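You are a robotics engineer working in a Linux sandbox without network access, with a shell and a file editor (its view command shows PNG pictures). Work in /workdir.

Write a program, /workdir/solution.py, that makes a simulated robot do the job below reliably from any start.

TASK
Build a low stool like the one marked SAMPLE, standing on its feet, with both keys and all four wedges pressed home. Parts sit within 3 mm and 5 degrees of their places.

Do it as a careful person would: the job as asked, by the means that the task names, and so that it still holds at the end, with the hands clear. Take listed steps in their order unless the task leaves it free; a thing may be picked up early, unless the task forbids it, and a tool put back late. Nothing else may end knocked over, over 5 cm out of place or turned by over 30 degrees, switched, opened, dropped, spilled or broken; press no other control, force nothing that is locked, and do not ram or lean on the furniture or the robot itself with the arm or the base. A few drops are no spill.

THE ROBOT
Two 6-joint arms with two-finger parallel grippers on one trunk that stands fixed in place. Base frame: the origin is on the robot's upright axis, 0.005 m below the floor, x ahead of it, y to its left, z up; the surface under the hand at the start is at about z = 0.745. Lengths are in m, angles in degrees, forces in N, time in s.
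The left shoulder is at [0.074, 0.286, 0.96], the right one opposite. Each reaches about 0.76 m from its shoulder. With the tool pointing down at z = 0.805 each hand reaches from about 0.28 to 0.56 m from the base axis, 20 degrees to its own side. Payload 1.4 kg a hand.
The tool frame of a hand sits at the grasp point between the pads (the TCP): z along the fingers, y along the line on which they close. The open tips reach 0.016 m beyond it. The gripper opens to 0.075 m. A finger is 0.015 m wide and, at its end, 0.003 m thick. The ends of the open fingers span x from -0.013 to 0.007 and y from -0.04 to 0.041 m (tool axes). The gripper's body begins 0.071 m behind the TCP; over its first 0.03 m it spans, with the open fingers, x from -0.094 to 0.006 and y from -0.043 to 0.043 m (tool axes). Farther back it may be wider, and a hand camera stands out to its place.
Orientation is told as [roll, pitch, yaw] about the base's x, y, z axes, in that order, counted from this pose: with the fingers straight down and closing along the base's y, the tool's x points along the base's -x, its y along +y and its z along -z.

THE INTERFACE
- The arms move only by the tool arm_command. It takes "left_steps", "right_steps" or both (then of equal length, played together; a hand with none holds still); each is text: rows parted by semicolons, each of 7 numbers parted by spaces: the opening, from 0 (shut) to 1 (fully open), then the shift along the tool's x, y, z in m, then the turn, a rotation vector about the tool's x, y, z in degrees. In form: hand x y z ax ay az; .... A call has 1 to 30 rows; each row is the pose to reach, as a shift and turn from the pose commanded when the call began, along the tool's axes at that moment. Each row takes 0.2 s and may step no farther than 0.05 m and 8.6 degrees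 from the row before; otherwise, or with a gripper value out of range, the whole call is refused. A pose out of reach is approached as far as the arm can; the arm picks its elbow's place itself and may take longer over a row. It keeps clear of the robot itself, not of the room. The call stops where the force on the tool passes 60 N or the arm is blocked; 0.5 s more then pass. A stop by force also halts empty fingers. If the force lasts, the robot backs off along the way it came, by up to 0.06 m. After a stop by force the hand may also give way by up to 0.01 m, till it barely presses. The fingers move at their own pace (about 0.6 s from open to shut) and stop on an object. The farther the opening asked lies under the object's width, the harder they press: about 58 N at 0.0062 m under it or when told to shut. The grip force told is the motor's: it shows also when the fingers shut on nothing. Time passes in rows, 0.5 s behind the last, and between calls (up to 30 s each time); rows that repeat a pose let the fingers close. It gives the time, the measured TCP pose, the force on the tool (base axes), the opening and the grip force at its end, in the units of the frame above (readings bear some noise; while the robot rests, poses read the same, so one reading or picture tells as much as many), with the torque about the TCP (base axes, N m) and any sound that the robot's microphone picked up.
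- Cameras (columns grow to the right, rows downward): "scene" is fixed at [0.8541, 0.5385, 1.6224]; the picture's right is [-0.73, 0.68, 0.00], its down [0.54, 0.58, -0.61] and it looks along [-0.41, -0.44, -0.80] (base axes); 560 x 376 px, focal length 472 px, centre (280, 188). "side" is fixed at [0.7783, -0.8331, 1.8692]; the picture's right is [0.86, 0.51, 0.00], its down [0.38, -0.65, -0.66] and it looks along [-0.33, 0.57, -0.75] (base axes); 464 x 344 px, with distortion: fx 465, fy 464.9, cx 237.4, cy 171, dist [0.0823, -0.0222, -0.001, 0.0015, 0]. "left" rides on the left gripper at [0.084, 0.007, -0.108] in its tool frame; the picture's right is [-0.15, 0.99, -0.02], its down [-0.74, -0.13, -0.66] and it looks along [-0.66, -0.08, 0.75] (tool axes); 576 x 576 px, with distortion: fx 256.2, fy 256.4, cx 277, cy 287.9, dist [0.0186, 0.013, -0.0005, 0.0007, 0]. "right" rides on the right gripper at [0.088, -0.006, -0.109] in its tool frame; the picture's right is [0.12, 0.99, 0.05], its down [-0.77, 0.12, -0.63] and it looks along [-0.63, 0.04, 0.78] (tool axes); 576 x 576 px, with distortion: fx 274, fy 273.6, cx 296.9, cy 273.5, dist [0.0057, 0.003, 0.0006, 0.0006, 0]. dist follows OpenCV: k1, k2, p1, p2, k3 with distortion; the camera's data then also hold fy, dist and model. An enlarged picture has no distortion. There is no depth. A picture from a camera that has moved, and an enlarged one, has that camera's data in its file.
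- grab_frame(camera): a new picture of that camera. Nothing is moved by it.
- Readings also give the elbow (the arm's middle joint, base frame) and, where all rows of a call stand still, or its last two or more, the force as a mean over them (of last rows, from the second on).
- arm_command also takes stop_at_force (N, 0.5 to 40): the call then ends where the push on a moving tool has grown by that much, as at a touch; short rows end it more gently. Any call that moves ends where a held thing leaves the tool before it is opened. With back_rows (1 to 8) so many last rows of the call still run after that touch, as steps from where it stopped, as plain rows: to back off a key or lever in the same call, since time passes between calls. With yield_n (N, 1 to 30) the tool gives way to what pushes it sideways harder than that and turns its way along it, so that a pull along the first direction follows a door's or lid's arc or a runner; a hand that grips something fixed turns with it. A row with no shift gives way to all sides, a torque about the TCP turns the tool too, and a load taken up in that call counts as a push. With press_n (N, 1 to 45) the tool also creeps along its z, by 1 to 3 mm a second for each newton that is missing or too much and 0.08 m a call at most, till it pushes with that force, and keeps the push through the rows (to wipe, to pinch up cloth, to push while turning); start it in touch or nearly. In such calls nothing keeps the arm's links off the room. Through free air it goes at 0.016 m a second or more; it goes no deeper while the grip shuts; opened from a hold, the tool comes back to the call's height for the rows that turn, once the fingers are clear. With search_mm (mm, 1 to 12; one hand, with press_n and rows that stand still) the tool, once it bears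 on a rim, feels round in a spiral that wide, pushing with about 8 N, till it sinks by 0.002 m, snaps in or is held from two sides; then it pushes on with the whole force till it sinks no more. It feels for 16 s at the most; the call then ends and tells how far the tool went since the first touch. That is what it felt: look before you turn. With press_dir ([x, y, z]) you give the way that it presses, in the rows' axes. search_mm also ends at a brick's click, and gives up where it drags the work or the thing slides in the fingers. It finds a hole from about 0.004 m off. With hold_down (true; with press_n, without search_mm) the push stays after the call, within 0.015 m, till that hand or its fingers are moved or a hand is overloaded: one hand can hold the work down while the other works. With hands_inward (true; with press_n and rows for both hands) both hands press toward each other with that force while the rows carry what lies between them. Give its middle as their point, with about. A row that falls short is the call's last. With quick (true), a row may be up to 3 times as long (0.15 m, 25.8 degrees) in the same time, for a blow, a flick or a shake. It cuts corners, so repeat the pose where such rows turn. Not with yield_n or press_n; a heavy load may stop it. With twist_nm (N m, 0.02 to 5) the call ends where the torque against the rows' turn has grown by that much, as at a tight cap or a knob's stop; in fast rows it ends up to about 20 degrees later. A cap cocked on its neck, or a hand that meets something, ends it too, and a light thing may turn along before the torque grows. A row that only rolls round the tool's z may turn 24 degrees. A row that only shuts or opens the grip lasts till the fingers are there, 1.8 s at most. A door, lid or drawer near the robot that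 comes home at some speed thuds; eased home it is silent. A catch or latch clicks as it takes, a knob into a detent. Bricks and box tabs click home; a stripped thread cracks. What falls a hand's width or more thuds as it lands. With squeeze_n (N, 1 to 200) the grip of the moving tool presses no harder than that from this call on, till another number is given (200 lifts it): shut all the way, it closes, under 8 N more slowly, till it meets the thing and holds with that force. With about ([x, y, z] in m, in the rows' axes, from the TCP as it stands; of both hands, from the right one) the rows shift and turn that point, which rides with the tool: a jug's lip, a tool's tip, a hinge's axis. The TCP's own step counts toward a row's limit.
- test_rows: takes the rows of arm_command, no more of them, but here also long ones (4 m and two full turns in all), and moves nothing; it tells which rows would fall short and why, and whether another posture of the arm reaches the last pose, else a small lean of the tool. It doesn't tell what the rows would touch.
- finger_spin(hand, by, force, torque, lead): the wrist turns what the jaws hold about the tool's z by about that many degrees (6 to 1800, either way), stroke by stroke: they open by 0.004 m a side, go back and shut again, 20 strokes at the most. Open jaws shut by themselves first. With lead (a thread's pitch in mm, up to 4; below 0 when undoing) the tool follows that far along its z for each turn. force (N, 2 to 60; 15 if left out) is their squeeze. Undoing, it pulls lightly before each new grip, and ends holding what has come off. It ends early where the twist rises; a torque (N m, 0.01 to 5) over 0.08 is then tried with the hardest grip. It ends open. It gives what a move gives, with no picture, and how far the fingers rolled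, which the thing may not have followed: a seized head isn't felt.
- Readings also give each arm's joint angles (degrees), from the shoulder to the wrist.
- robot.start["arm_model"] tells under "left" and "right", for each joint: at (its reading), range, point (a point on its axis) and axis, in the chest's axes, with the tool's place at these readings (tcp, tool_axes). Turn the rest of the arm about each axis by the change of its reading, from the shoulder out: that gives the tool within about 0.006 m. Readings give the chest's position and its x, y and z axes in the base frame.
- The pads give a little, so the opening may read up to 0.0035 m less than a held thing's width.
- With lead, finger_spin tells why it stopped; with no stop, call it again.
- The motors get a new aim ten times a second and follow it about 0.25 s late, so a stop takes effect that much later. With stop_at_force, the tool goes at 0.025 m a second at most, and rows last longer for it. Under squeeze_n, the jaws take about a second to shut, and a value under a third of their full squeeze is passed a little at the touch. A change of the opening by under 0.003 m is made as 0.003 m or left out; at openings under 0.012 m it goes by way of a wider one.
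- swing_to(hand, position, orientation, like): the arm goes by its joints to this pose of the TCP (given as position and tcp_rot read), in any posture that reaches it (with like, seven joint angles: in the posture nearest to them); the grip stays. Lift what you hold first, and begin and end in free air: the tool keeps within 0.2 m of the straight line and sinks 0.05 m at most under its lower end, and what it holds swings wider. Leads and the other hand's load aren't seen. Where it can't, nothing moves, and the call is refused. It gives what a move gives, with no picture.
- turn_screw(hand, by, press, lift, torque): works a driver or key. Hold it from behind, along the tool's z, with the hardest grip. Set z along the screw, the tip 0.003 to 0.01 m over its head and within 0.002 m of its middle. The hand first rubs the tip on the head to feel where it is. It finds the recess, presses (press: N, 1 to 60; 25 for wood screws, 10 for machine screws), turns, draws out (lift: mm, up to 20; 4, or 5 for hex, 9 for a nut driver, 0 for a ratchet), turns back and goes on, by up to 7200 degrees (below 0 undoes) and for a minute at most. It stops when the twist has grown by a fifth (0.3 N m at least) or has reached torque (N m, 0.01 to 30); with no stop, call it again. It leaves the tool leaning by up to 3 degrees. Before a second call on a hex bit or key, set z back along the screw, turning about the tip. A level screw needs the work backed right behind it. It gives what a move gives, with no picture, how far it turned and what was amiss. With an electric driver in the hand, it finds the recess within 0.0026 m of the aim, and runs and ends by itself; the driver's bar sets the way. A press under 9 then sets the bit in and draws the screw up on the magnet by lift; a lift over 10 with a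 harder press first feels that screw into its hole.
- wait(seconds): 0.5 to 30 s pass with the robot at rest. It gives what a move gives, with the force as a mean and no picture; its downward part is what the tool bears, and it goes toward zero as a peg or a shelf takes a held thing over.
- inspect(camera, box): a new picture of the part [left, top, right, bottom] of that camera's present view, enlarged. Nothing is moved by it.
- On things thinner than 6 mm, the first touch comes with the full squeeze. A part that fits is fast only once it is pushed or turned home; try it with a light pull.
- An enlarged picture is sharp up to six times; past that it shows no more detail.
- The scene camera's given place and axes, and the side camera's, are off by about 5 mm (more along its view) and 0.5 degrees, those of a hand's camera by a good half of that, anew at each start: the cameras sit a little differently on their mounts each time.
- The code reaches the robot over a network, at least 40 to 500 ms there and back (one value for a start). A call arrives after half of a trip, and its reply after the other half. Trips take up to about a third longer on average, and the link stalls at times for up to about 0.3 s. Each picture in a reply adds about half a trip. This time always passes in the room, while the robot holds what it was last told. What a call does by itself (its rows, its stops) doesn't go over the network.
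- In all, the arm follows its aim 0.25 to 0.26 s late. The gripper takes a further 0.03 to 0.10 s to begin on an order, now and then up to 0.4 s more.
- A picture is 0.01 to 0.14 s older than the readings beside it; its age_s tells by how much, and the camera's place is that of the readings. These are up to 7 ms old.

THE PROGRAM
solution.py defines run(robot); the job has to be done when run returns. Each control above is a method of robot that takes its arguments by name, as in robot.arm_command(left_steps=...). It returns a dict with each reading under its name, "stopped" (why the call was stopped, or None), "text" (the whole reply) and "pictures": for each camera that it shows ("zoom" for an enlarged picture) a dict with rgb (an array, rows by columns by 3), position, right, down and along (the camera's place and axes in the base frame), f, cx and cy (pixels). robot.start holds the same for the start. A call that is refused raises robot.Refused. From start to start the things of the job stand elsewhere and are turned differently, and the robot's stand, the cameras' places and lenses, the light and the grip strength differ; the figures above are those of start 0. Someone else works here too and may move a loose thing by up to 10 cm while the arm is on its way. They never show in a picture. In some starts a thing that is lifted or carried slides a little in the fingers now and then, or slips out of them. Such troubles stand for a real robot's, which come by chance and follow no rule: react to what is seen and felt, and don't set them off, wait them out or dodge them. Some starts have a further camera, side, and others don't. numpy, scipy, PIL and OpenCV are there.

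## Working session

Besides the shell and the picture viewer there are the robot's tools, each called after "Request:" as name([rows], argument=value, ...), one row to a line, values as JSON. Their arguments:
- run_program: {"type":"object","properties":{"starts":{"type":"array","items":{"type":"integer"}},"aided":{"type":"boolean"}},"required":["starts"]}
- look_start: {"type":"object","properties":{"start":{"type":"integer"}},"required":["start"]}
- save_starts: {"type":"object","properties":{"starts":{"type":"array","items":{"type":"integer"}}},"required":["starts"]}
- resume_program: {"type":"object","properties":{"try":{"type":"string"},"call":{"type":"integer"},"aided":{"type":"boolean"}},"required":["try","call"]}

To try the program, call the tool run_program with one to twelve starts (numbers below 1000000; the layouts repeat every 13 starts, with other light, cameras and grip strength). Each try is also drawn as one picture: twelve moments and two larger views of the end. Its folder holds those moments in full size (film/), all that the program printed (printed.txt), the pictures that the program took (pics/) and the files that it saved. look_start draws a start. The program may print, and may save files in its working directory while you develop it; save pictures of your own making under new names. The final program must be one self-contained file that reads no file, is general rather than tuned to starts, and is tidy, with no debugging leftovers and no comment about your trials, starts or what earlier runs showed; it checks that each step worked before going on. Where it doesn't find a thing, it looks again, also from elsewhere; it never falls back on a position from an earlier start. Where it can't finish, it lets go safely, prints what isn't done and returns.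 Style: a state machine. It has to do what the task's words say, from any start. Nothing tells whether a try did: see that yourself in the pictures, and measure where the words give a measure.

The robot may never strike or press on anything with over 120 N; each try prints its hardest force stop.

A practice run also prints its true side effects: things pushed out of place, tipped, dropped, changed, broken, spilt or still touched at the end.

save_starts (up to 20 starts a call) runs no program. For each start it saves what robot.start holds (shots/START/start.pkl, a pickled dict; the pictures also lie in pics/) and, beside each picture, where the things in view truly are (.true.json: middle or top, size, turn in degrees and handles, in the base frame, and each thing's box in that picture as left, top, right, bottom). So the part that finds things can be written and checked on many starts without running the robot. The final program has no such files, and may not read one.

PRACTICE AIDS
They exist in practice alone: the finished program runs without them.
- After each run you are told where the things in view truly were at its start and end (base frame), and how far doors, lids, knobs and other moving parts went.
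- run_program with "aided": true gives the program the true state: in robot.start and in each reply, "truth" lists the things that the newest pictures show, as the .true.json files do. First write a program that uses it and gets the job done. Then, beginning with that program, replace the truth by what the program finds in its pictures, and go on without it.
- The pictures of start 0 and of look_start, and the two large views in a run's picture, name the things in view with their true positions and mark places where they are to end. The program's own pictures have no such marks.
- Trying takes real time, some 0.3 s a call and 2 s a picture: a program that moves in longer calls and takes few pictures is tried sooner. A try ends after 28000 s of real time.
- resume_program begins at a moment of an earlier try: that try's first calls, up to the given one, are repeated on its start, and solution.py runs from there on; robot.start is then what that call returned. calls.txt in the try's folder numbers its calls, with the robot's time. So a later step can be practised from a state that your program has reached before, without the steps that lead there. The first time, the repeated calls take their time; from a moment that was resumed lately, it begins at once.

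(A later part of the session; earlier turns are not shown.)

Request:
run_program(starts=[77,78,79,80,81,82,83,84,85,86,87,88])

```text
start 77: the program ran to its end; ended at 999 s after 870 calls; force stops 0; side effects: none; picture: runs/084_start77/film.png
truly, at the start (base frame, m): stool stretcher middle [0.467, -0.015, 0.752], turned -82.0 degrees; stool end middle [0.596, -0.25, 0.806], turned -93.0 degrees; stool foot middle [0.582, 0.08, 0.742], turned 60.0 degrees; seat board middle [0.535, 0.237, 0.739], turned -10.0 degrees; tusk key middle [0.464, -0.272, 0.765], turned -93.0 degrees; stool end middle [0.592, -0.327, 0.806], turned -93.0 degrees; stool foot middle [0.572, 0.483, 0.742], turned -81.0 degrees; seat board middle [0.549, 0.358, 0.739], turned -3.0 degrees; tusk key middle [0.461, -0.33, 0.765], turned -93.0 degrees; tenon wedge middle [0.413, -0.224, 0.756], turned -93.0 degrees; tenon wedge middle [0.411, -0.271, 0.756], turned -93.0 degrees; tenon wedge middle [0.408, -0.317, 0.756], turned -93.0 degrees; tenon wedge middle [0.406, -0.363, 0.756], turned -93.0 degrees
truly, at the end (base frame, m): stool stretcher middle [0.456, -0.045, 0.806], turned -89.0 degrees; stool end middle [0.455, 0.047, 0.808], turned -89.0 degrees; stool foot middle [0.457, -0.138, 0.742], turned 91.0 degrees; seat board middle [0.423, -0.046, 0.869], turned -89.0 degrees; tusk key middle [0.455, 0.063, 0.819], turned -89.0 degrees; stool end middle [0.457, -0.137, 0.808], turned -89.0 degrees; stool foot middle [0.455, 0.047, 0.742], turned -90.0 degrees; seat board middle [0.489, -0.045, 0.869], turned -89.0 degrees; tusk key middle [0.458, -0.154, 0.819], turned 91.0 degrees; tenon wedge middle [0.422, 0.047, 0.882], turned -90.0 degrees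; tenon wedge middle [0.488, 0.047, 0.882], turned -89.0 degrees; tenon wedge middle [0.424, -0.138, 0.882], turned -90.0 degrees; tenon wedge middle [0.49, -0.137, 0.882], turned -90.0 degrees
Done: the stool is built.

start 78: the program ran to its end; ended at 1009 s after 822 calls; force stops 0; side effects: none; picture: runs/084_start78/film.png
truly, at the start (base frame, m): stool stretcher middle [0.498, -0.254, 0.767], turned 179.0 degrees; stool end middle [0.473, -0.36, 0.822], turned -96.0 degrees; stool foot middle [0.365, 0.092, 0.757], turned -158.0 degrees; seat board middle [0.44, -0.083, 0.754], turned 40.0 degrees; tusk key middle [0.34, -0.376, 0.78], turned -96.0 degrees; stool end middle [0.465, -0.439, 0.822], turned -96.0 degrees; stool foot middle [0.546, 0.133, 0.757], turned 173.0 degrees; seat board middle [0.358, 0.399, 0.754], turned 81.0 degrees; tusk key middle [0.334, -0.435, 0.78], turned -96.0 degrees; tenon wedge middle [0.291, -0.324, 0.771], turned -96.0 degrees; tenon wedge middle [0.286, -0.371, 0.771], turned -96.0 degrees; tenon wedge middle [0.281, -0.418, 0.771], turned -96.0 degrees; tenon wedge middle [0.276, -0.466, 0.771], turned -96.0 degrees
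truly, at the end (base frame, m): stool stretcher middle [0.367, -0.089, 0.822], turned -89.0 degrees; stool end middle [0.365, 0.004, 0.824], turned -89.0 degrees; stool foot middle [0.365, 0.005, 0.757], turned -89.0 degrees; seat board middle [0.4, -0.089, 0.886], turned 91.0 degrees; tusk key middle [0.365, 0.021, 0.834], turned 91.0 degrees; stool end middle [0.368, -0.183, 0.824], turned -90.0 degrees; stool foot middle [0.368, -0.183, 0.757], turned -89.0 degrees; seat board middle [0.333, -0.09, 0.886], turned -89.0 degrees; tusk key middle [0.368, -0.2, 0.834], turned 91.0 degrees; tenon wedge middle [0.332, 0.004, 0.899], turned -90.0 degrees; tenon wedge middle [0.399, 0.005, 0.899], turned -89.0 degrees; tenon wedge middle [0.334, -0.184, 0.899], turned -90.0 degrees; tenon wedge middle [0.401, -0.183, 0.899], turned -89.0 degrees
Done: the stool is built.

start 79: the program ran to its end; ended at 1159 s after 827 calls; force stops 0; side effects: none; picture: runs/084_start79/film.png
truly, at the start (base frame, m): stool stretcher middle [0.504, -0.264, 0.759], turned -7.0 degrees; stool end middle [0.541, -0.368, 0.812], turned -95.0 degrees; stool foot middle [0.591, -0.017, 0.75], turned 129.0 degrees; seat board middle [0.538, 0.144, 0.747], turned 3.0 degrees; tusk key middle [0.407, -0.385, 0.772], turned -95.0 degrees; stool end middle [0.534, -0.443, 0.812], turned -95.0 degrees; stool foot middle [0.631, 0.421, 0.75], turned 98.0 degrees; seat board middle [0.588, 0.245, 0.747], turned 165.0 degrees; tusk key middle [0.402, -0.441, 0.772], turned -95.0 degrees; tenon wedge middle [0.36, -0.336, 0.763], turned -95.0 degrees; tenon wedge middle [0.356, -0.381, 0.763], turned -95.0 degrees; tenon wedge middle [0.351, -0.426, 0.763], turned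 -95.0 degrees; tenon wedge middle [0.347, -0.471, 0.763], turned -95.0 degrees
truly, at the end (base frame, m): stool stretcher middle [0.415, -0.116, 0.811], turned 90.0 degrees; stool end middle [0.415, -0.026, 0.814], turned -90.0 degrees; stool foot middle [0.414, -0.205, 0.75], turned 90.0 degrees; seat board middle [0.382, -0.116, 0.873], turned -90.0 degrees; tusk key middle [0.415, -0.01, 0.821], turned 90.0 degrees; stool end middle [0.414, -0.205, 0.814], turned 90.0 degrees; stool foot middle [0.414, -0.026, 0.75], turned 90.0 degrees; seat board middle [0.446, -0.116, 0.873], turned 90.0 degrees; tusk key middle [0.414, -0.221, 0.823], turned 90.0 degrees; tenon wedge middle [0.383, -0.026, 0.886], turned -90.0 degrees; tenon wedge middle [0.447, -0.026, 0.886], turned -90.0 degrees; tenon wedge middle [0.382, -0.205, 0.886], turned -91.0 degrees; tenon wedge middle [0.446, -0.205, 0.886], turned -89.0 degrees
Not done; not in its place: key.

start 80: the program ran to its end; ended at 1076 s after 789 calls; force stops 0; side effects: none; picture: runs/084_start80/film.png
truly, at the start (base frame, m): stool stretcher middle [0.605, 0.14, 0.758], turned -99.0 degrees; stool end middle [0.622, -0.1, 0.81], turned -83.0 degrees; stool foot middle [0.477, 0.062, 0.748], turned 9.0 degrees; seat board middle [0.53, 0.407, 0.746], turned 35.0 degrees; tusk key middle [0.495, -0.144, 0.771], turned -83.0 degrees; stool end middle [0.631, -0.173, 0.81], turned -83.0 degrees; stool foot middle [0.385, 0.656, 0.748], turned -111.0 degrees; seat board middle [0.493, 0.553, 0.746], turned 12.0 degrees; tusk key middle [0.501, -0.2, 0.771], turned -83.0 degrees; tenon wedge middle [0.439, -0.107, 0.761], turned -83.0 degrees; tenon wedge middle [0.444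, -0.152, 0.761], turned -83.0 degrees; tenon wedge middle [0.449, -0.196, 0.761], turned -83.0 degrees; tenon wedge middle [0.455, -0.24, 0.761], turned -83.0 degrees
truly, at the end (base frame, m): stool stretcher middle [0.449, 0.062, 0.809], turned 102.0 degrees; stool end middle [0.431, 0.148, 0.811], turned -78.0 degrees; stool foot middle [0.431, 0.149, 0.748], turned 102.0 degrees; seat board middle [0.419, 0.056, 0.87], turned -78.0 degrees; tusk key middle [0.428, 0.164, 0.821], turned -78.0 degrees; stool end middle [0.468, -0.024, 0.811], turned -78.0 degrees; stool foot middle [0.467, -0.024, 0.748], turned -78.0 degrees; seat board middle [0.48, 0.068, 0.87], turned -78.0 degrees; tusk key middle [0.471, -0.039, 0.821], turned 102.0 degrees; tenon wedge middle [0.4, 0.142, 0.882], turned -78.0 degrees; tenon wedge middle [0.462, 0.155, 0.882], turned -77.0 degrees; tenon wedge middle [0.437, -0.03, 0.882], turned -79.0 degrees; tenon wedge middle [0.499, -0.018, 0.882], turned -77.0 degrees
Setback in clear_site: the stretcher isn't where it should be
Done: the stool is built.

start 81: the program ran to its end; ended at 1444 s after 938 calls; force stops 0; side effects: none; picture: runs/084_start81/film.png
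truly, at the start (base frame, m): stool stretcher middle [0.446, 0.048, 0.755], turned -151.0 degrees; stool end middle [0.485, -0.203, 0.808], turned -94.0 degrees; stool foot middle [0.546, 0.198, 0.745], turned -137.0 degrees; seat board middle [0.441, 0.336, 0.743], turned -4.0 degrees; tusk key middle [0.352, -0.224, 0.768], turned -94.0 degrees; stool end middle [0.48, -0.279, 0.808], turned -94.0 degrees; stool foot middle [0.512, 0.515, 0.745], turned 66.0 degrees; seat board middle [0.441, 0.434, 0.743], turned 174.0 degrees; tusk key middle [0.349, -0.281, 0.768], turned -94.0 degrees; tenon wedge middle [0.303, -0.175, 0.759], turned -94.0 degrees; tenon wedge middle [0.3, -0.221, 0.759], turned -94.0 degrees; tenon wedge middle [0.297, -0.267, 0.759], turned -94.0 degrees; tenon wedge middle [0.294, -0.313, 0.759], turned -94.0 degrees; sample stool middle [0.774, 0.16, 0.817], turned -111.0 degrees
truly, at the end (base frame, m): stool stretcher middle [0.352, 0.002, 0.808], turned -90.0 degrees; stool end middle [0.352, 0.093, 0.81], turned -90.0 degrees; stool foot middle [0.352, -0.088, 0.745], turned -90.0 degrees; seat board middle [0.32, 0.002, 0.87], turned -90.0 degrees; stool end middle [0.352, -0.088, 0.81], turned -89.0 degrees; stool foot middle [0.352, 0.093, 0.745], turned 90.0 degrees; seat board middle [0.385, 0.003, 0.87], turned 90.0 degrees; tusk key middle [0.353, -0.104, 0.821], turned -90.0 degrees; tenon wedge middle [0.32, 0.093, 0.883], turned -90.0 degrees; tenon wedge middle [0.371, -0.125, 0.736], turned -59.0 degrees; tenon wedge middle [0.384, 0.093, 0.883], turned -89.0 degrees; tenon wedge middle [0.32, -0.089, 0.883], turned -90.0 degrees
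Setback in fetch_part: the board isn't where it should be
Setback in start_pin: stopped in row 7 (right hand): the held thing left the tool; the commanded pose is now the measured one
Setback in shift_part: no wedge can be brought to its place
Setback in shift_part: no wedge can be brought to its place
Setback in shift_part: no wedge can be brought to its place
Setback in shift_part: no wedge can be brought to its place
Setback in shift_part: no wedge can be brought to its place
Setback in shift_part: no wedge can be brought to its place
Setback in shift_part: no wedge can be brought to its place
Setback in shift_part: no wedge can be brought to its place
Setback in shift_part: no wedge can be brought to its place
Setback in shift_part: no wedge can be brought to its place
Setback in shift_part: no wedge can be brought to its place
Setback in shift_part: no wedge can be brought to its place
Setback in shift_part: no wedge can be brought to its place
Setback in shift_part: no wedge can be brought to its place
Setback in shift_part: no wedge can be brought to its place
Setback in shift_part: no wedge can be brought to its place
Not done; not built in: wedge.

start 82: the program ran to its end; ended at 1206 s after 860 calls; force stops 0; side effects: none; picture: runs/084_start82/film.png
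truly, at the start (base frame, m): stool stretcher middle [0.63, 0.028, 0.763], turned -162.0 degrees; stool end middle [0.637, -0.086, 0.816], turned -77.0 degrees; stool foot middle [0.438, 0.346, 0.754], turned 0.0 degrees; seat board middle [0.516, 0.183, 0.751], turned 0.0 degrees; tusk key middle [0.516, -0.144, 0.777], turned -77.0 degrees; stool end middle [0.654, -0.16, 0.816], turned -77.0 degrees; stool foot middle [0.404, 0.596, 0.754], turned -36.0 degrees; seat board middle [0.438, 0.502, 0.751], turned 26.0 degrees; tusk key middle [0.528, -0.199, 0.777], turned -77.0 degrees; tenon wedge middle [0.455, -0.112, 0.767], turned -77.0 degrees; tenon wedge middle [0.465, -0.156, 0.767], turned -77.0 degrees; tenon wedge middle [0.475, -0.201, 0.767], turned -77.0 degrees; tenon wedge middle [0.485, -0.245, 0.767], turned -77.0 degrees
truly, at the end (base frame, m): stool stretcher middle [0.427, 0.12, 0.816], turned -81.0 degrees; stool end middle [0.413, 0.209, 0.818], turned -80.0 degrees; stool foot middle [0.441, 0.03, 0.754], turned -81.0 degrees; seat board middle [0.459, 0.125, 0.878], turned -81.0 degrees; tusk key middle [0.41, 0.224, 0.829], turned -80.0 degrees; stool end middle [0.441, 0.031, 0.818], turned -80.0 degrees; stool foot middle [0.413, 0.209, 0.754], turned -80.0 degrees; seat board middle [0.395, 0.114, 0.878], turned -81.0 degrees; tusk key middle [0.444, 0.015, 0.829], turned 100.0 degrees; tenon wedge middle [0.381, 0.203, 0.89], turned -80.0 degrees; tenon wedge middle [0.409, 0.025, 0.89], turned -81.0 degrees; tenon wedge middle [0.444, 0.214, 0.89], turned -80.0 degrees; tenon wedge middle [0.473, 0.036, 0.89], turned -80.0 degrees
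Setback in clear_site: stopped in row 6 (left hand): the held thing left the tool; the commanded pose is now the measured one
Done: the stool is built.

start 83: the program ran to its end; ended at 1085 s after 937 calls; force stops 0; side effects: none; picture: runs/084_start83/film.png
truly, at the start (base frame, m): stool stretcher middle [0.44, -0.108, 0.757], turned -17.0 degrees; stool end middle [0.493, -0.332, 0.81], turned -97.0 degrees; stool foot middle [0.463, 0.048, 0.748], turned 77.0 degrees; seat board middle [0.459, 0.22, 0.745], turned -4.0 degrees; tusk key middle [0.359, -0.345, 0.77], turned -97.0 degrees; stool end middle [0.484, -0.406, 0.81], turned -97.0 degrees; stool foot middle [0.369, 0.403, 0.748], turned -16.0 degrees; seat board middle [0.542, 0.289, 0.745], turned -3.0 degrees; tusk key middle [0.352, -0.401, 0.77], turned -97.0 degrees; tenon wedge middle [0.313, -0.295, 0.761], turned -97.0 degrees; tenon wedge middle [0.307, -0.34, 0.761], turned -97.0 degrees; tenon wedge middle [0.302, -0.384, 0.761], turned -97.0 degrees; tenon wedge middle [0.297, -0.429, 0.761], turned -97.0 degrees
truly, at the end (base frame, m): stool stretcher middle [0.383, -0.104, 0.81], turned 90.0 degrees; stool end middle [0.382, -0.014, 0.812], turned -90.0 degrees; stool foot middle [0.382, -0.013, 0.748], turned 90.0 degrees; seat board middle [0.351, -0.104, 0.871], turned -90.0 degrees; tusk key middle [0.382, 0.002, 0.823], turned -90.0 degrees; stool end middle [0.383, -0.193, 0.812], turned 90.0 degrees; stool foot middle [0.383, -0.193, 0.748], turned -90.0 degrees; seat board middle [0.415, -0.104, 0.871], turned -90.0 degrees; tusk key middle [0.384, -0.209, 0.822], turned 91.0 degrees; tenon wedge middle [0.35, -0.015, 0.884], turned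 -90.0 degrees; tenon wedge middle [0.414, -0.014, 0.884], turned -89.0 degrees; tenon wedge middle [0.351, -0.193, 0.883], turned -90.0 degrees; tenon wedge middle [0.415, -0.193, 0.883], turned -90.0 degrees
Done: the stool is built.

start 84: the program ran to its end; ended at 1055 s after 759 calls; force stops 0; side effects: none; picture: runs/084_start84/film.png
truly, at the start (base frame, m): stool stretcher middle [0.457, -0.335, 0.76], turned -17.0 degrees; stool end middle [0.434, -0.446, 0.814], turned -102.0 degrees; stool foot middle [0.495, -0.199, 0.75], turned 16.0 degrees; seat board middle [0.472, 0.013, 0.747], turned -7.0 degrees; tusk key middle [0.3, -0.449, 0.773], turned -102.0 degrees; stool end middle [0.419, -0.522, 0.814], turned -102.0 degrees; stool foot middle [0.532, 0.315, 0.75], turned 1.0 degrees; seat board middle [0.57, 0.122, 0.747], turned -11.0 degrees; tusk key middle [0.288, -0.505, 0.773], turned -102.0 degrees; tenon wedge middle [0.257, -0.394, 0.764], turned -102.0 degrees; tenon wedge middle [0.248, -0.439, 0.764], turned -102.0 degrees; tenon wedge middle [0.238, -0.484, 0.764], turned -102.0 degrees; tenon wedge middle [0.229, -0.53, 0.764], turned -102.0 degrees; sample stool middle [0.698, -0.145, 0.823], turned -161.0 degrees
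truly, at the end (base frame, m): stool stretcher middle [0.367, -0.136, 0.814], turned 80.0 degrees; stool end middle [0.382, -0.046, 0.816], turned -100.0 degrees; stool foot middle [0.383, -0.046, 0.75], turned 80.0 degrees; seat board middle [0.399, -0.142, 0.877], turned 80.0 degrees; tusk key middle [0.385, -0.03, 0.827], turned 80.0 degrees; stool end middle [0.35, -0.227, 0.816], turned 80.0 degrees; stool foot middle [0.35, -0.226, 0.75], turned -100.0 degrees; seat board middle [0.334, -0.131, 0.877], turned -100.0 degrees; tusk key middle [0.348, -0.243, 0.826], turned 80.0 degrees; tenon wedge middle [0.35, -0.04, 0.889], turned 80.0 degrees; tenon wedge middle [0.415, -0.052, 0.889], turned 80.0 degrees; tenon wedge middle [0.318, -0.221, 0.889], turned -100.0 degrees; tenon wedge middle [0.383, -0.233, 0.889], turned -100.0 degrees
Setback in clear_site: stopped in row 5 (right hand): the held thing left the tool; the commanded pose is now the measured one
Done: the stool is built.

start 85: the program ran to its end; ended at 1309 s after 886 calls; force stops 0; side effects: none; picture: runs/084_start85/film.png
truly, at the start (base frame, m): stool stretcher middle [0.419, -0.132, 0.768], turned -80.0 degrees; stool end middle [0.663, -0.306, 0.824], turned -75.0 degrees; stool foot middle [0.592, -0.036, 0.758], turned 42.0 degrees; seat board middle [0.455, 0.182, 0.755], turned 19.0 degrees; tusk key middle [0.544, -0.368, 0.782], turned -75.0 degrees; stool end middle [0.683, -0.382, 0.824], turned -75.0 degrees; stool foot middle [0.325, 0.428, 0.758], turned -53.0 degrees; seat board middle [0.477, 0.288, 0.755], turned 26.0 degrees; tusk key middle [0.56, -0.425, 0.782], turned -75.0 degrees; tenon wedge middle [0.48, -0.336, 0.772],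 turned -75.0 degrees; tenon wedge middle [0.492, -0.382, 0.772], turned -75.0 degrees; tenon wedge middle [0.504, -0.429, 0.772], turned -75.0 degrees; tenon wedge middle [0.516, -0.475, 0.772], turned -75.0 degrees
truly, at the end (base frame, m): stool stretcher middle [0.455, -0.09, 0.823], turned -70.0 degrees; stool end middle [0.423, -0.002, 0.826], turned -70.0 degrees; stool foot middle [0.423, -0.001, 0.758], turned 110.0 degrees; seat board middle [0.423, -0.102, 0.888], turned -70.0 degrees; tusk key middle [0.417, 0.014, 0.836], turned 110.0 degrees; stool end middle [0.487, -0.179, 0.826], turned -70.0 degrees; stool foot middle [0.487, -0.178, 0.758], turned -70.0 degrees; seat board middle [0.487, -0.079, 0.888], turned -70.0 degrees; tusk key middle [0.493, -0.195, 0.837], turned -70.0 degrees; tenon wedge middle [0.391, -0.013, 0.901], turned -70.0 degrees; tenon wedge middle [0.454, 0.01, 0.901], turned -70.0 degrees; tenon wedge middle [0.455, -0.191, 0.901], turned -71.0 degrees; tenon wedge middle [0.519, -0.167, 0.901], turned -70.0 degrees
Setback in clear_site: the foot isn't where it should be
Done: the stool is built.

start 86: the program ran to its end; ended at 1253 s after 820 calls; force stops 0; side effects: none; picture: runs/084_start86/film.png
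truly, at the start (base frame, m): stool stretcher middle [0.503, 0.099, 0.756], turned 1.0 degrees; stool end middle [0.613, -0.252, 0.808], turned -86.0 degrees; stool foot middle [0.543, -0.023, 0.747], turned -147.0 degrees; seat board middle [0.621, 0.526, 0.744], turned -153.0 degrees; tusk key middle [0.484, -0.29, 0.769], turned -86.0 degrees; stool end middle [0.618, -0.327, 0.808], turned -86.0 degrees; stool foot middle [0.437, 0.168, 0.747], turned 99.0 degrees; seat board middle [0.496, 0.314, 0.744], turned -145.0 degrees; tusk key middle [0.487, -0.346, 0.769], turned -86.0 degrees; tenon wedge middle [0.429, -0.25, 0.76], turned -86.0 degrees; tenon wedge middle [0.432, -0.295, 0.76], turned -86.0 degrees; tenon wedge middle [0.435, -0.339, 0.76], turned -86.0 degrees; tenon wedge middle [0.439, -0.384, 0.76], turned -86.0 degrees
truly, at the end (base frame, m): stool stretcher middle [0.441, -0.026, 0.808], turned 89.0 degrees; stool end middle [0.443, 0.063, 0.81], turned -91.0 degrees; stool foot middle [0.444, 0.063, 0.747], turned -91.0 degrees; seat board middle [0.473, -0.027, 0.869], turned 89.0 degrees; tusk key middle [0.444, 0.079, 0.82], turned 89.0 degrees; stool end middle [0.439, -0.115, 0.81], turned -91.0 degrees; stool foot middle [0.439, -0.115, 0.747], turned 89.0 degrees; seat board middle [0.41, -0.025, 0.869], turned 89.0 degrees; tusk key middle [0.439, -0.131, 0.821], turned 88.0 degrees; tenon wedge middle [0.412, 0.064, 0.881], turned -91.0 degrees; tenon wedge middle [0.475, 0.062, 0.881], turned -91.0 degrees; tenon wedge middle [0.407, -0.114, 0.881], turned -92.0 degrees; tenon wedge middle [0.471, -0.116, 0.881], turned -91.0 degrees
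Not done; not in its place: key.

start 87: the program ran to its end; ended at 1165 s after 842 calls; force stops 0; side effects: none; picture: runs/084_start87/film.png
truly, at the start (base frame, m): stool stretcher middle [0.499, -0.057, 0.756], turned 94.0 degrees; stool end middle [0.617, -0.261, 0.808], turned -86.0 degrees; stool foot middle [0.632, 0.052, 0.746], turned -91.0 degrees; seat board middle [0.513, 0.24, 0.743], turned 12.0 degrees; tusk key middle [0.488, -0.298, 0.769], turned -86.0 degrees; stool end middle [0.622, -0.336, 0.808], turned -86.0 degrees; stool foot middle [0.519, 0.443, 0.746], turned -89.0 degrees; seat board middle [0.504, 0.338, 0.743], turned 0.0 degrees; tusk key middle [0.492, -0.355, 0.769], turned -86.0 degrees; tenon wedge middle [0.433, -0.258, 0.759], turned -86.0 degrees; tenon wedge middle [0.436, -0.303, 0.759], turned -86.0 degrees; tenon wedge middle [0.439, -0.348, 0.759], turned -86.0 degrees; tenon wedge middle [0.442, -0.393, 0.759], turned -86.0 degrees
truly, at the end (base frame, m): stool stretcher middle [0.442, -0.046, 0.808], turned 91.0 degrees; stool end middle [0.44, 0.044, 0.81], turned -90.0 degrees; stool foot middle [0.44, 0.044, 0.746], turned -90.0 degrees; seat board middle [0.474, -0.045, 0.869], turned -89.0 degrees; tusk key middle [0.44, 0.06, 0.82], turned -89.0 degrees; stool end middle [0.443, -0.135, 0.81], turned -90.0 degrees; stool foot middle [0.443, -0.135, 0.746], turned -90.0 degrees; seat board middle [0.41, -0.046, 0.869], turned -89.0 degrees; tusk key middle [0.443, -0.151, 0.821], turned 91.0 degrees; tenon wedge middle [0.408, 0.043, 0.882], turned -89.0 degrees; tenon wedge middle [0.472, 0.044, 0.882], turned -89.0 degrees; tenon wedge middle [0.411, -0.135, 0.882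], turned -91.0 degrees; tenon wedge middle [0.475, -0.135, 0.882], turned -89.0 degrees
Setback in clear_site: the foot isn't where it should be
Done: the stool is built.

start 88: the program ran to its end; ended at 1108 s after 768 calls; force stops 0; side effects: none; picture: runs/084_start88/film.png
truly, at the start (base frame, m): stool stretcher middle [0.677, -0.047, 0.77], turned -178.0 degrees; stool end middle [0.603, -0.165, 0.822], turned -83.0 degrees; stool foot middle [0.488, 0.077, 0.76], turned 97.0 degrees; seat board middle [0.437, 0.258, 0.758], turned 31.0 degrees; tusk key middle [0.476, -0.21, 0.783], turned -83.0 degrees; stool end middle [0.612, -0.24, 0.822], turned -83.0 degrees; stool foot middle [0.543, 0.604, 0.76], turned 161.0 degrees; seat board middle [0.549, 0.447, 0.758], turned -156.0 degrees; tusk key middle [0.483, -0.266, 0.783], turned -83.0 degrees; tenon wedge middle [0.42, -0.172, 0.774], turned -83.0 degrees; tenon wedge middle [0.425, -0.217, 0.774], turned -83.0 degrees; tenon wedge middle [0.43, -0.262, 0.774], turned -83.0 degrees; tenon wedge middle [0.436, -0.306, 0.774], turned -83.0 degrees
truly, at the end (base frame, m): stool stretcher middle [0.424, -0.001, 0.822], turned -81.0 degrees; stool end middle [0.41, 0.087, 0.824], turned -81.0 degrees; stool foot middle [0.41, 0.087, 0.76], turned 99.0 degrees; seat board middle [0.392, -0.006, 0.883], turned -81.0 degrees; tusk key middle [0.408, 0.103, 0.834], turned -81.0 degrees; stool end middle [0.437, -0.089, 0.824], turned -81.0 degrees; stool foot middle [0.437, -0.089, 0.76], turned 99.0 degrees; seat board middle [0.455, 0.003, 0.883], turned 99.0 degrees; tusk key middle [0.44, -0.105, 0.835], turned 99.0 degrees; tenon wedge middle [0.379, 0.082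, 0.896], turned -81.0 degrees; tenon wedge middle [0.442, 0.092, 0.896], turned -81.0 degrees; tenon wedge middle [0.406, -0.094, 0.896], turned -81.0 degrees; tenon wedge middle [0.469, -0.085, 0.896], turned -81.0 degrees
Done: the stool is built.
```

```bash
cd /workdir; ls runs/084_start79 runs/084_start79/film | head -40; ls runs/084_start79/pics | wc -l; tail -30 runs/084_start79/calls.txt | cut -c1-220
```

```text
runs/084_start79:
calls.txt
film
film.png
pics
printed.txt
solution.py

runs/084_start79/film:
00_0s.png
01_83s.png
02_128s.png
03_229s.png
04_313s.png
05_486s.png
06_574s.png
07_734s.png
08_825s.png
09_998s.png
10_1072s.png
11_1159s.png
832
798 1120.9 s arm_command
799 1122.2 s arm_command
800 1123.5 s arm_command
801 1124.8 s arm_command
802 1126.4 s arm_command
803 1127.7 s arm_command
804 1129.0 s arm_command
805 1130.9 s arm_command
806 1132.8 s arm_command
807 1134.5 s arm_command
808 1136.2 s arm_command
809 1136.4 s grab_frame
810 1136.7 s inspect
811 1137.0 s inspect
812 1137.3 s inspect
813 1138.3 s grab_frame
814 1138.6 s grab_frame
815 1142.4 s arm_command
816 1145.3 s arm_command
817 1145.5 s grab_frame
818 1145.8 s inspect
819 1146.1 s inspect
820 1146.4 s inspect
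821 1151.2 s arm_command
822 1153.9 s arm_command
823 1154.1 s grab_frame
824 1154.4 s inspect
825 1154.7 s inspect
826 1155.0 s inspect
827 1158.5 s arm_command
```

View /workdir/runs/084_start81/film.png

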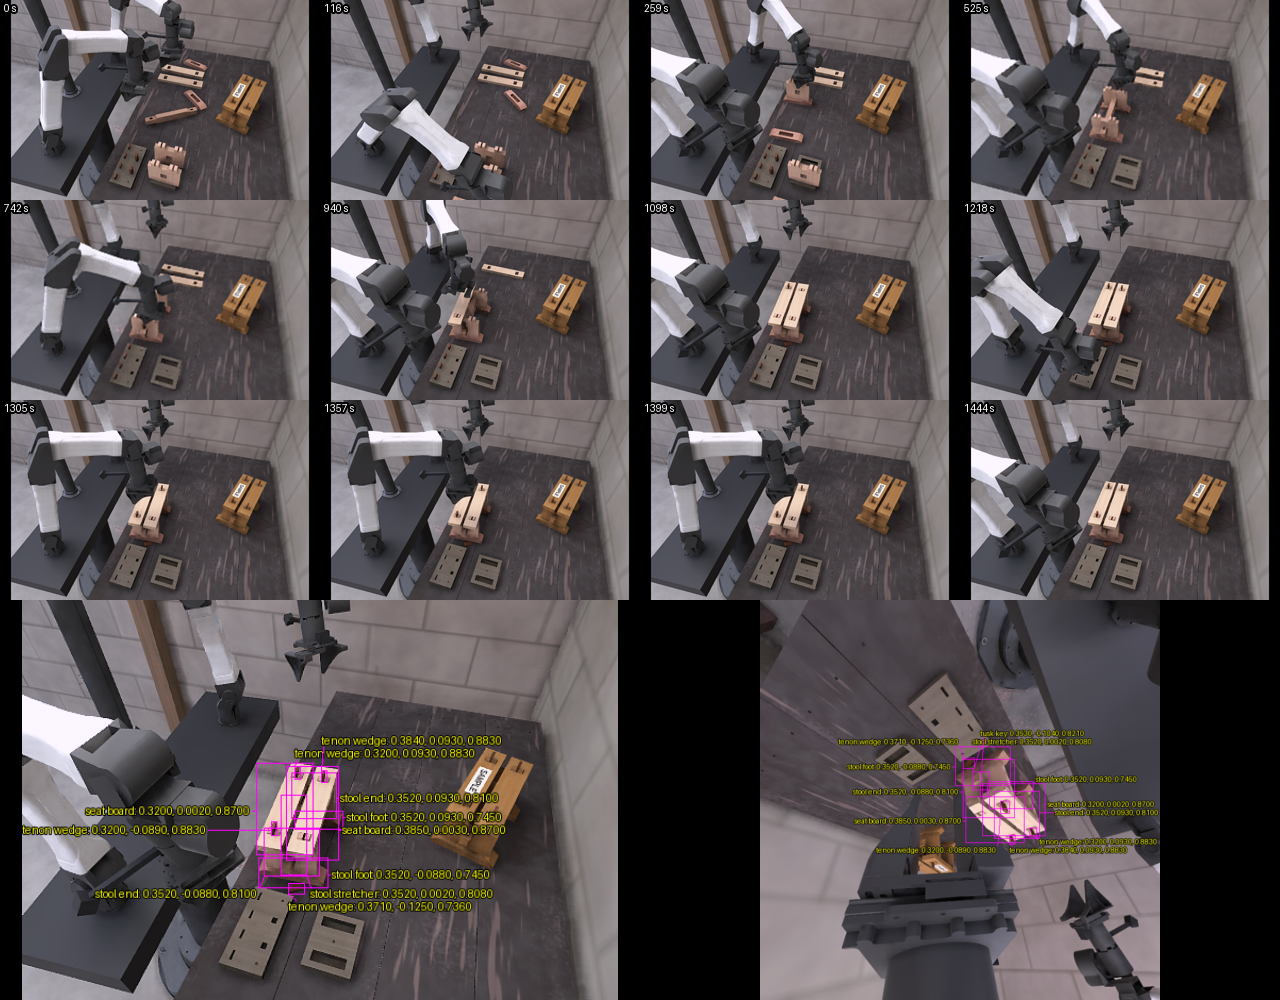

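```bash
cd /workdir; cat replay.py | head -60; cat cp.py; ls runs/084_start79/pics | tail -12; cat runs/084_start79/pics/$(ls runs/084_start79/pics | grep json | tail -1)
```

```text
"""replay.py RUN state_call look...: refit stored looks from a state"""
import sys,re,json,glob,numpy as np,time,off
from PIL import Image
def pics(run,call,count):
    out=[]
    calls=[int(l.split()[0]) for l in open('runs/%s/calls.txt'%run) if 'grab_frame' in l or 'inspect' in l]
    files=sorted((f for f in glob.glob('runs/%s/pics/*.json'%run) if '/000_' not in f),key=lambda f:int(f.split('/')[-1].split('_')[0]))
    for c in range(call-count+1,call+1):
        f=[files[calls.index(c)]]
        d=json.load(open(f[0])); d['rgb']=np.array(Image.open(f[0][:-4]+'png').convert('RGB')); out.append(d)
    return out
def views_of(g,run,look):
    job=g['job']; l=[l for l in open('runs/%s/log.txt'%run) if l.startswith('  look %d '%look)][0]
    m=re.match(r'  look \d+ \[(\d+)\] (\w+)',l); print(l.strip()[:200])
    vs=[]
    for c,d in zip(m[2],pics(run,int(m[1]),len(m[2]))):
        name=dict(L='left',R='right',c='scene',s='side')[c]
        if name in job.rig.arms: job.rig.arms[name].sense_picture(d)
        vs.append(g['View'](d,job.rig.cameras[name]))
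    return vs
if __name__=='__main__':
    run=sys.argv[1]; g=off.env('runs/%s/state_%03d.pkl'%(run,int(sys.argv[2]))); job=g['job']
    import os; os.makedirs('runs/x',exist_ok=True)
    for look in map(int,sys.argv[3:]):
        vs=views_of(g,run,look); arm=job.carrier(); T0=arm.load.T
        job.hands.unsettle(arm.load,0.4); g['DEBUG'].n=look
        t=time.time(); os.chdir('runs/x'); job.hands.compare(vs,[arm.load]); os.chdir('../..')
        D=g['inv'](T0)@arm.load.T; print('    change',D[:3,3]*1000,np.degrees(g['rotvec'](D)),'%.1fs'%(time.time()-t))
"""cp.py RUN call call ... -> m.png (raw pictures by call number)"""
import cv2,numpy as np,glob,sys
run=sys.argv[1]
calls=[int(l.split()[0]) for l in open('runs/%s/calls.txt'%run) if 'grab_frame' in l or 'inspect' in l]
files=sorted((f for f in glob.glob('runs/%s/pics/*.png'%run) if '/000_' not in f),key=lambda f:int(f.split('/')[-1].split('_')[0]))
ims=[]
for c in sys.argv[2:]:
    f=files[calls.index(int(c))]; im=cv2.imread(f); im=cv2.resize(im,(480,int(480*im.shape[0]/im.shape[1]))); im=np.pad(im,((0,max(0,480-im.shape[0])),(0,0),(0,0)))[:480].copy()
    cv2.putText(im,c+' '+f.split('/')[-1],(5,20),0,0.6,(0,255,255),2); ims.append(im)
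while len(ims)%3: ims.append(0*ims[0])
cv2.imwrite('m.png',np.vstack([np.hstack(ims[i:i+3]) for i in range(0,len(ims),3)]))
860_zoom.json
860_zoom.png
861_zoom.json
861_zoom.png
864_right.json
864_right.png
865_zoom.json
865_zoom.png
866_zoom.json
866_zoom.png
867_zoom.json
867_zoom.png
{"position": [0.3714, -0.5045, 0.9618], "right": [-0.9363, 0.3415, -0.082], "down": [-0.0747, 0.0346, 0.9966], "along": [0.3432, 0.9393, -0.0069], "f": 854.2, "cx": 82.6, "cy": 650.5, "age_s": 0.103}
```

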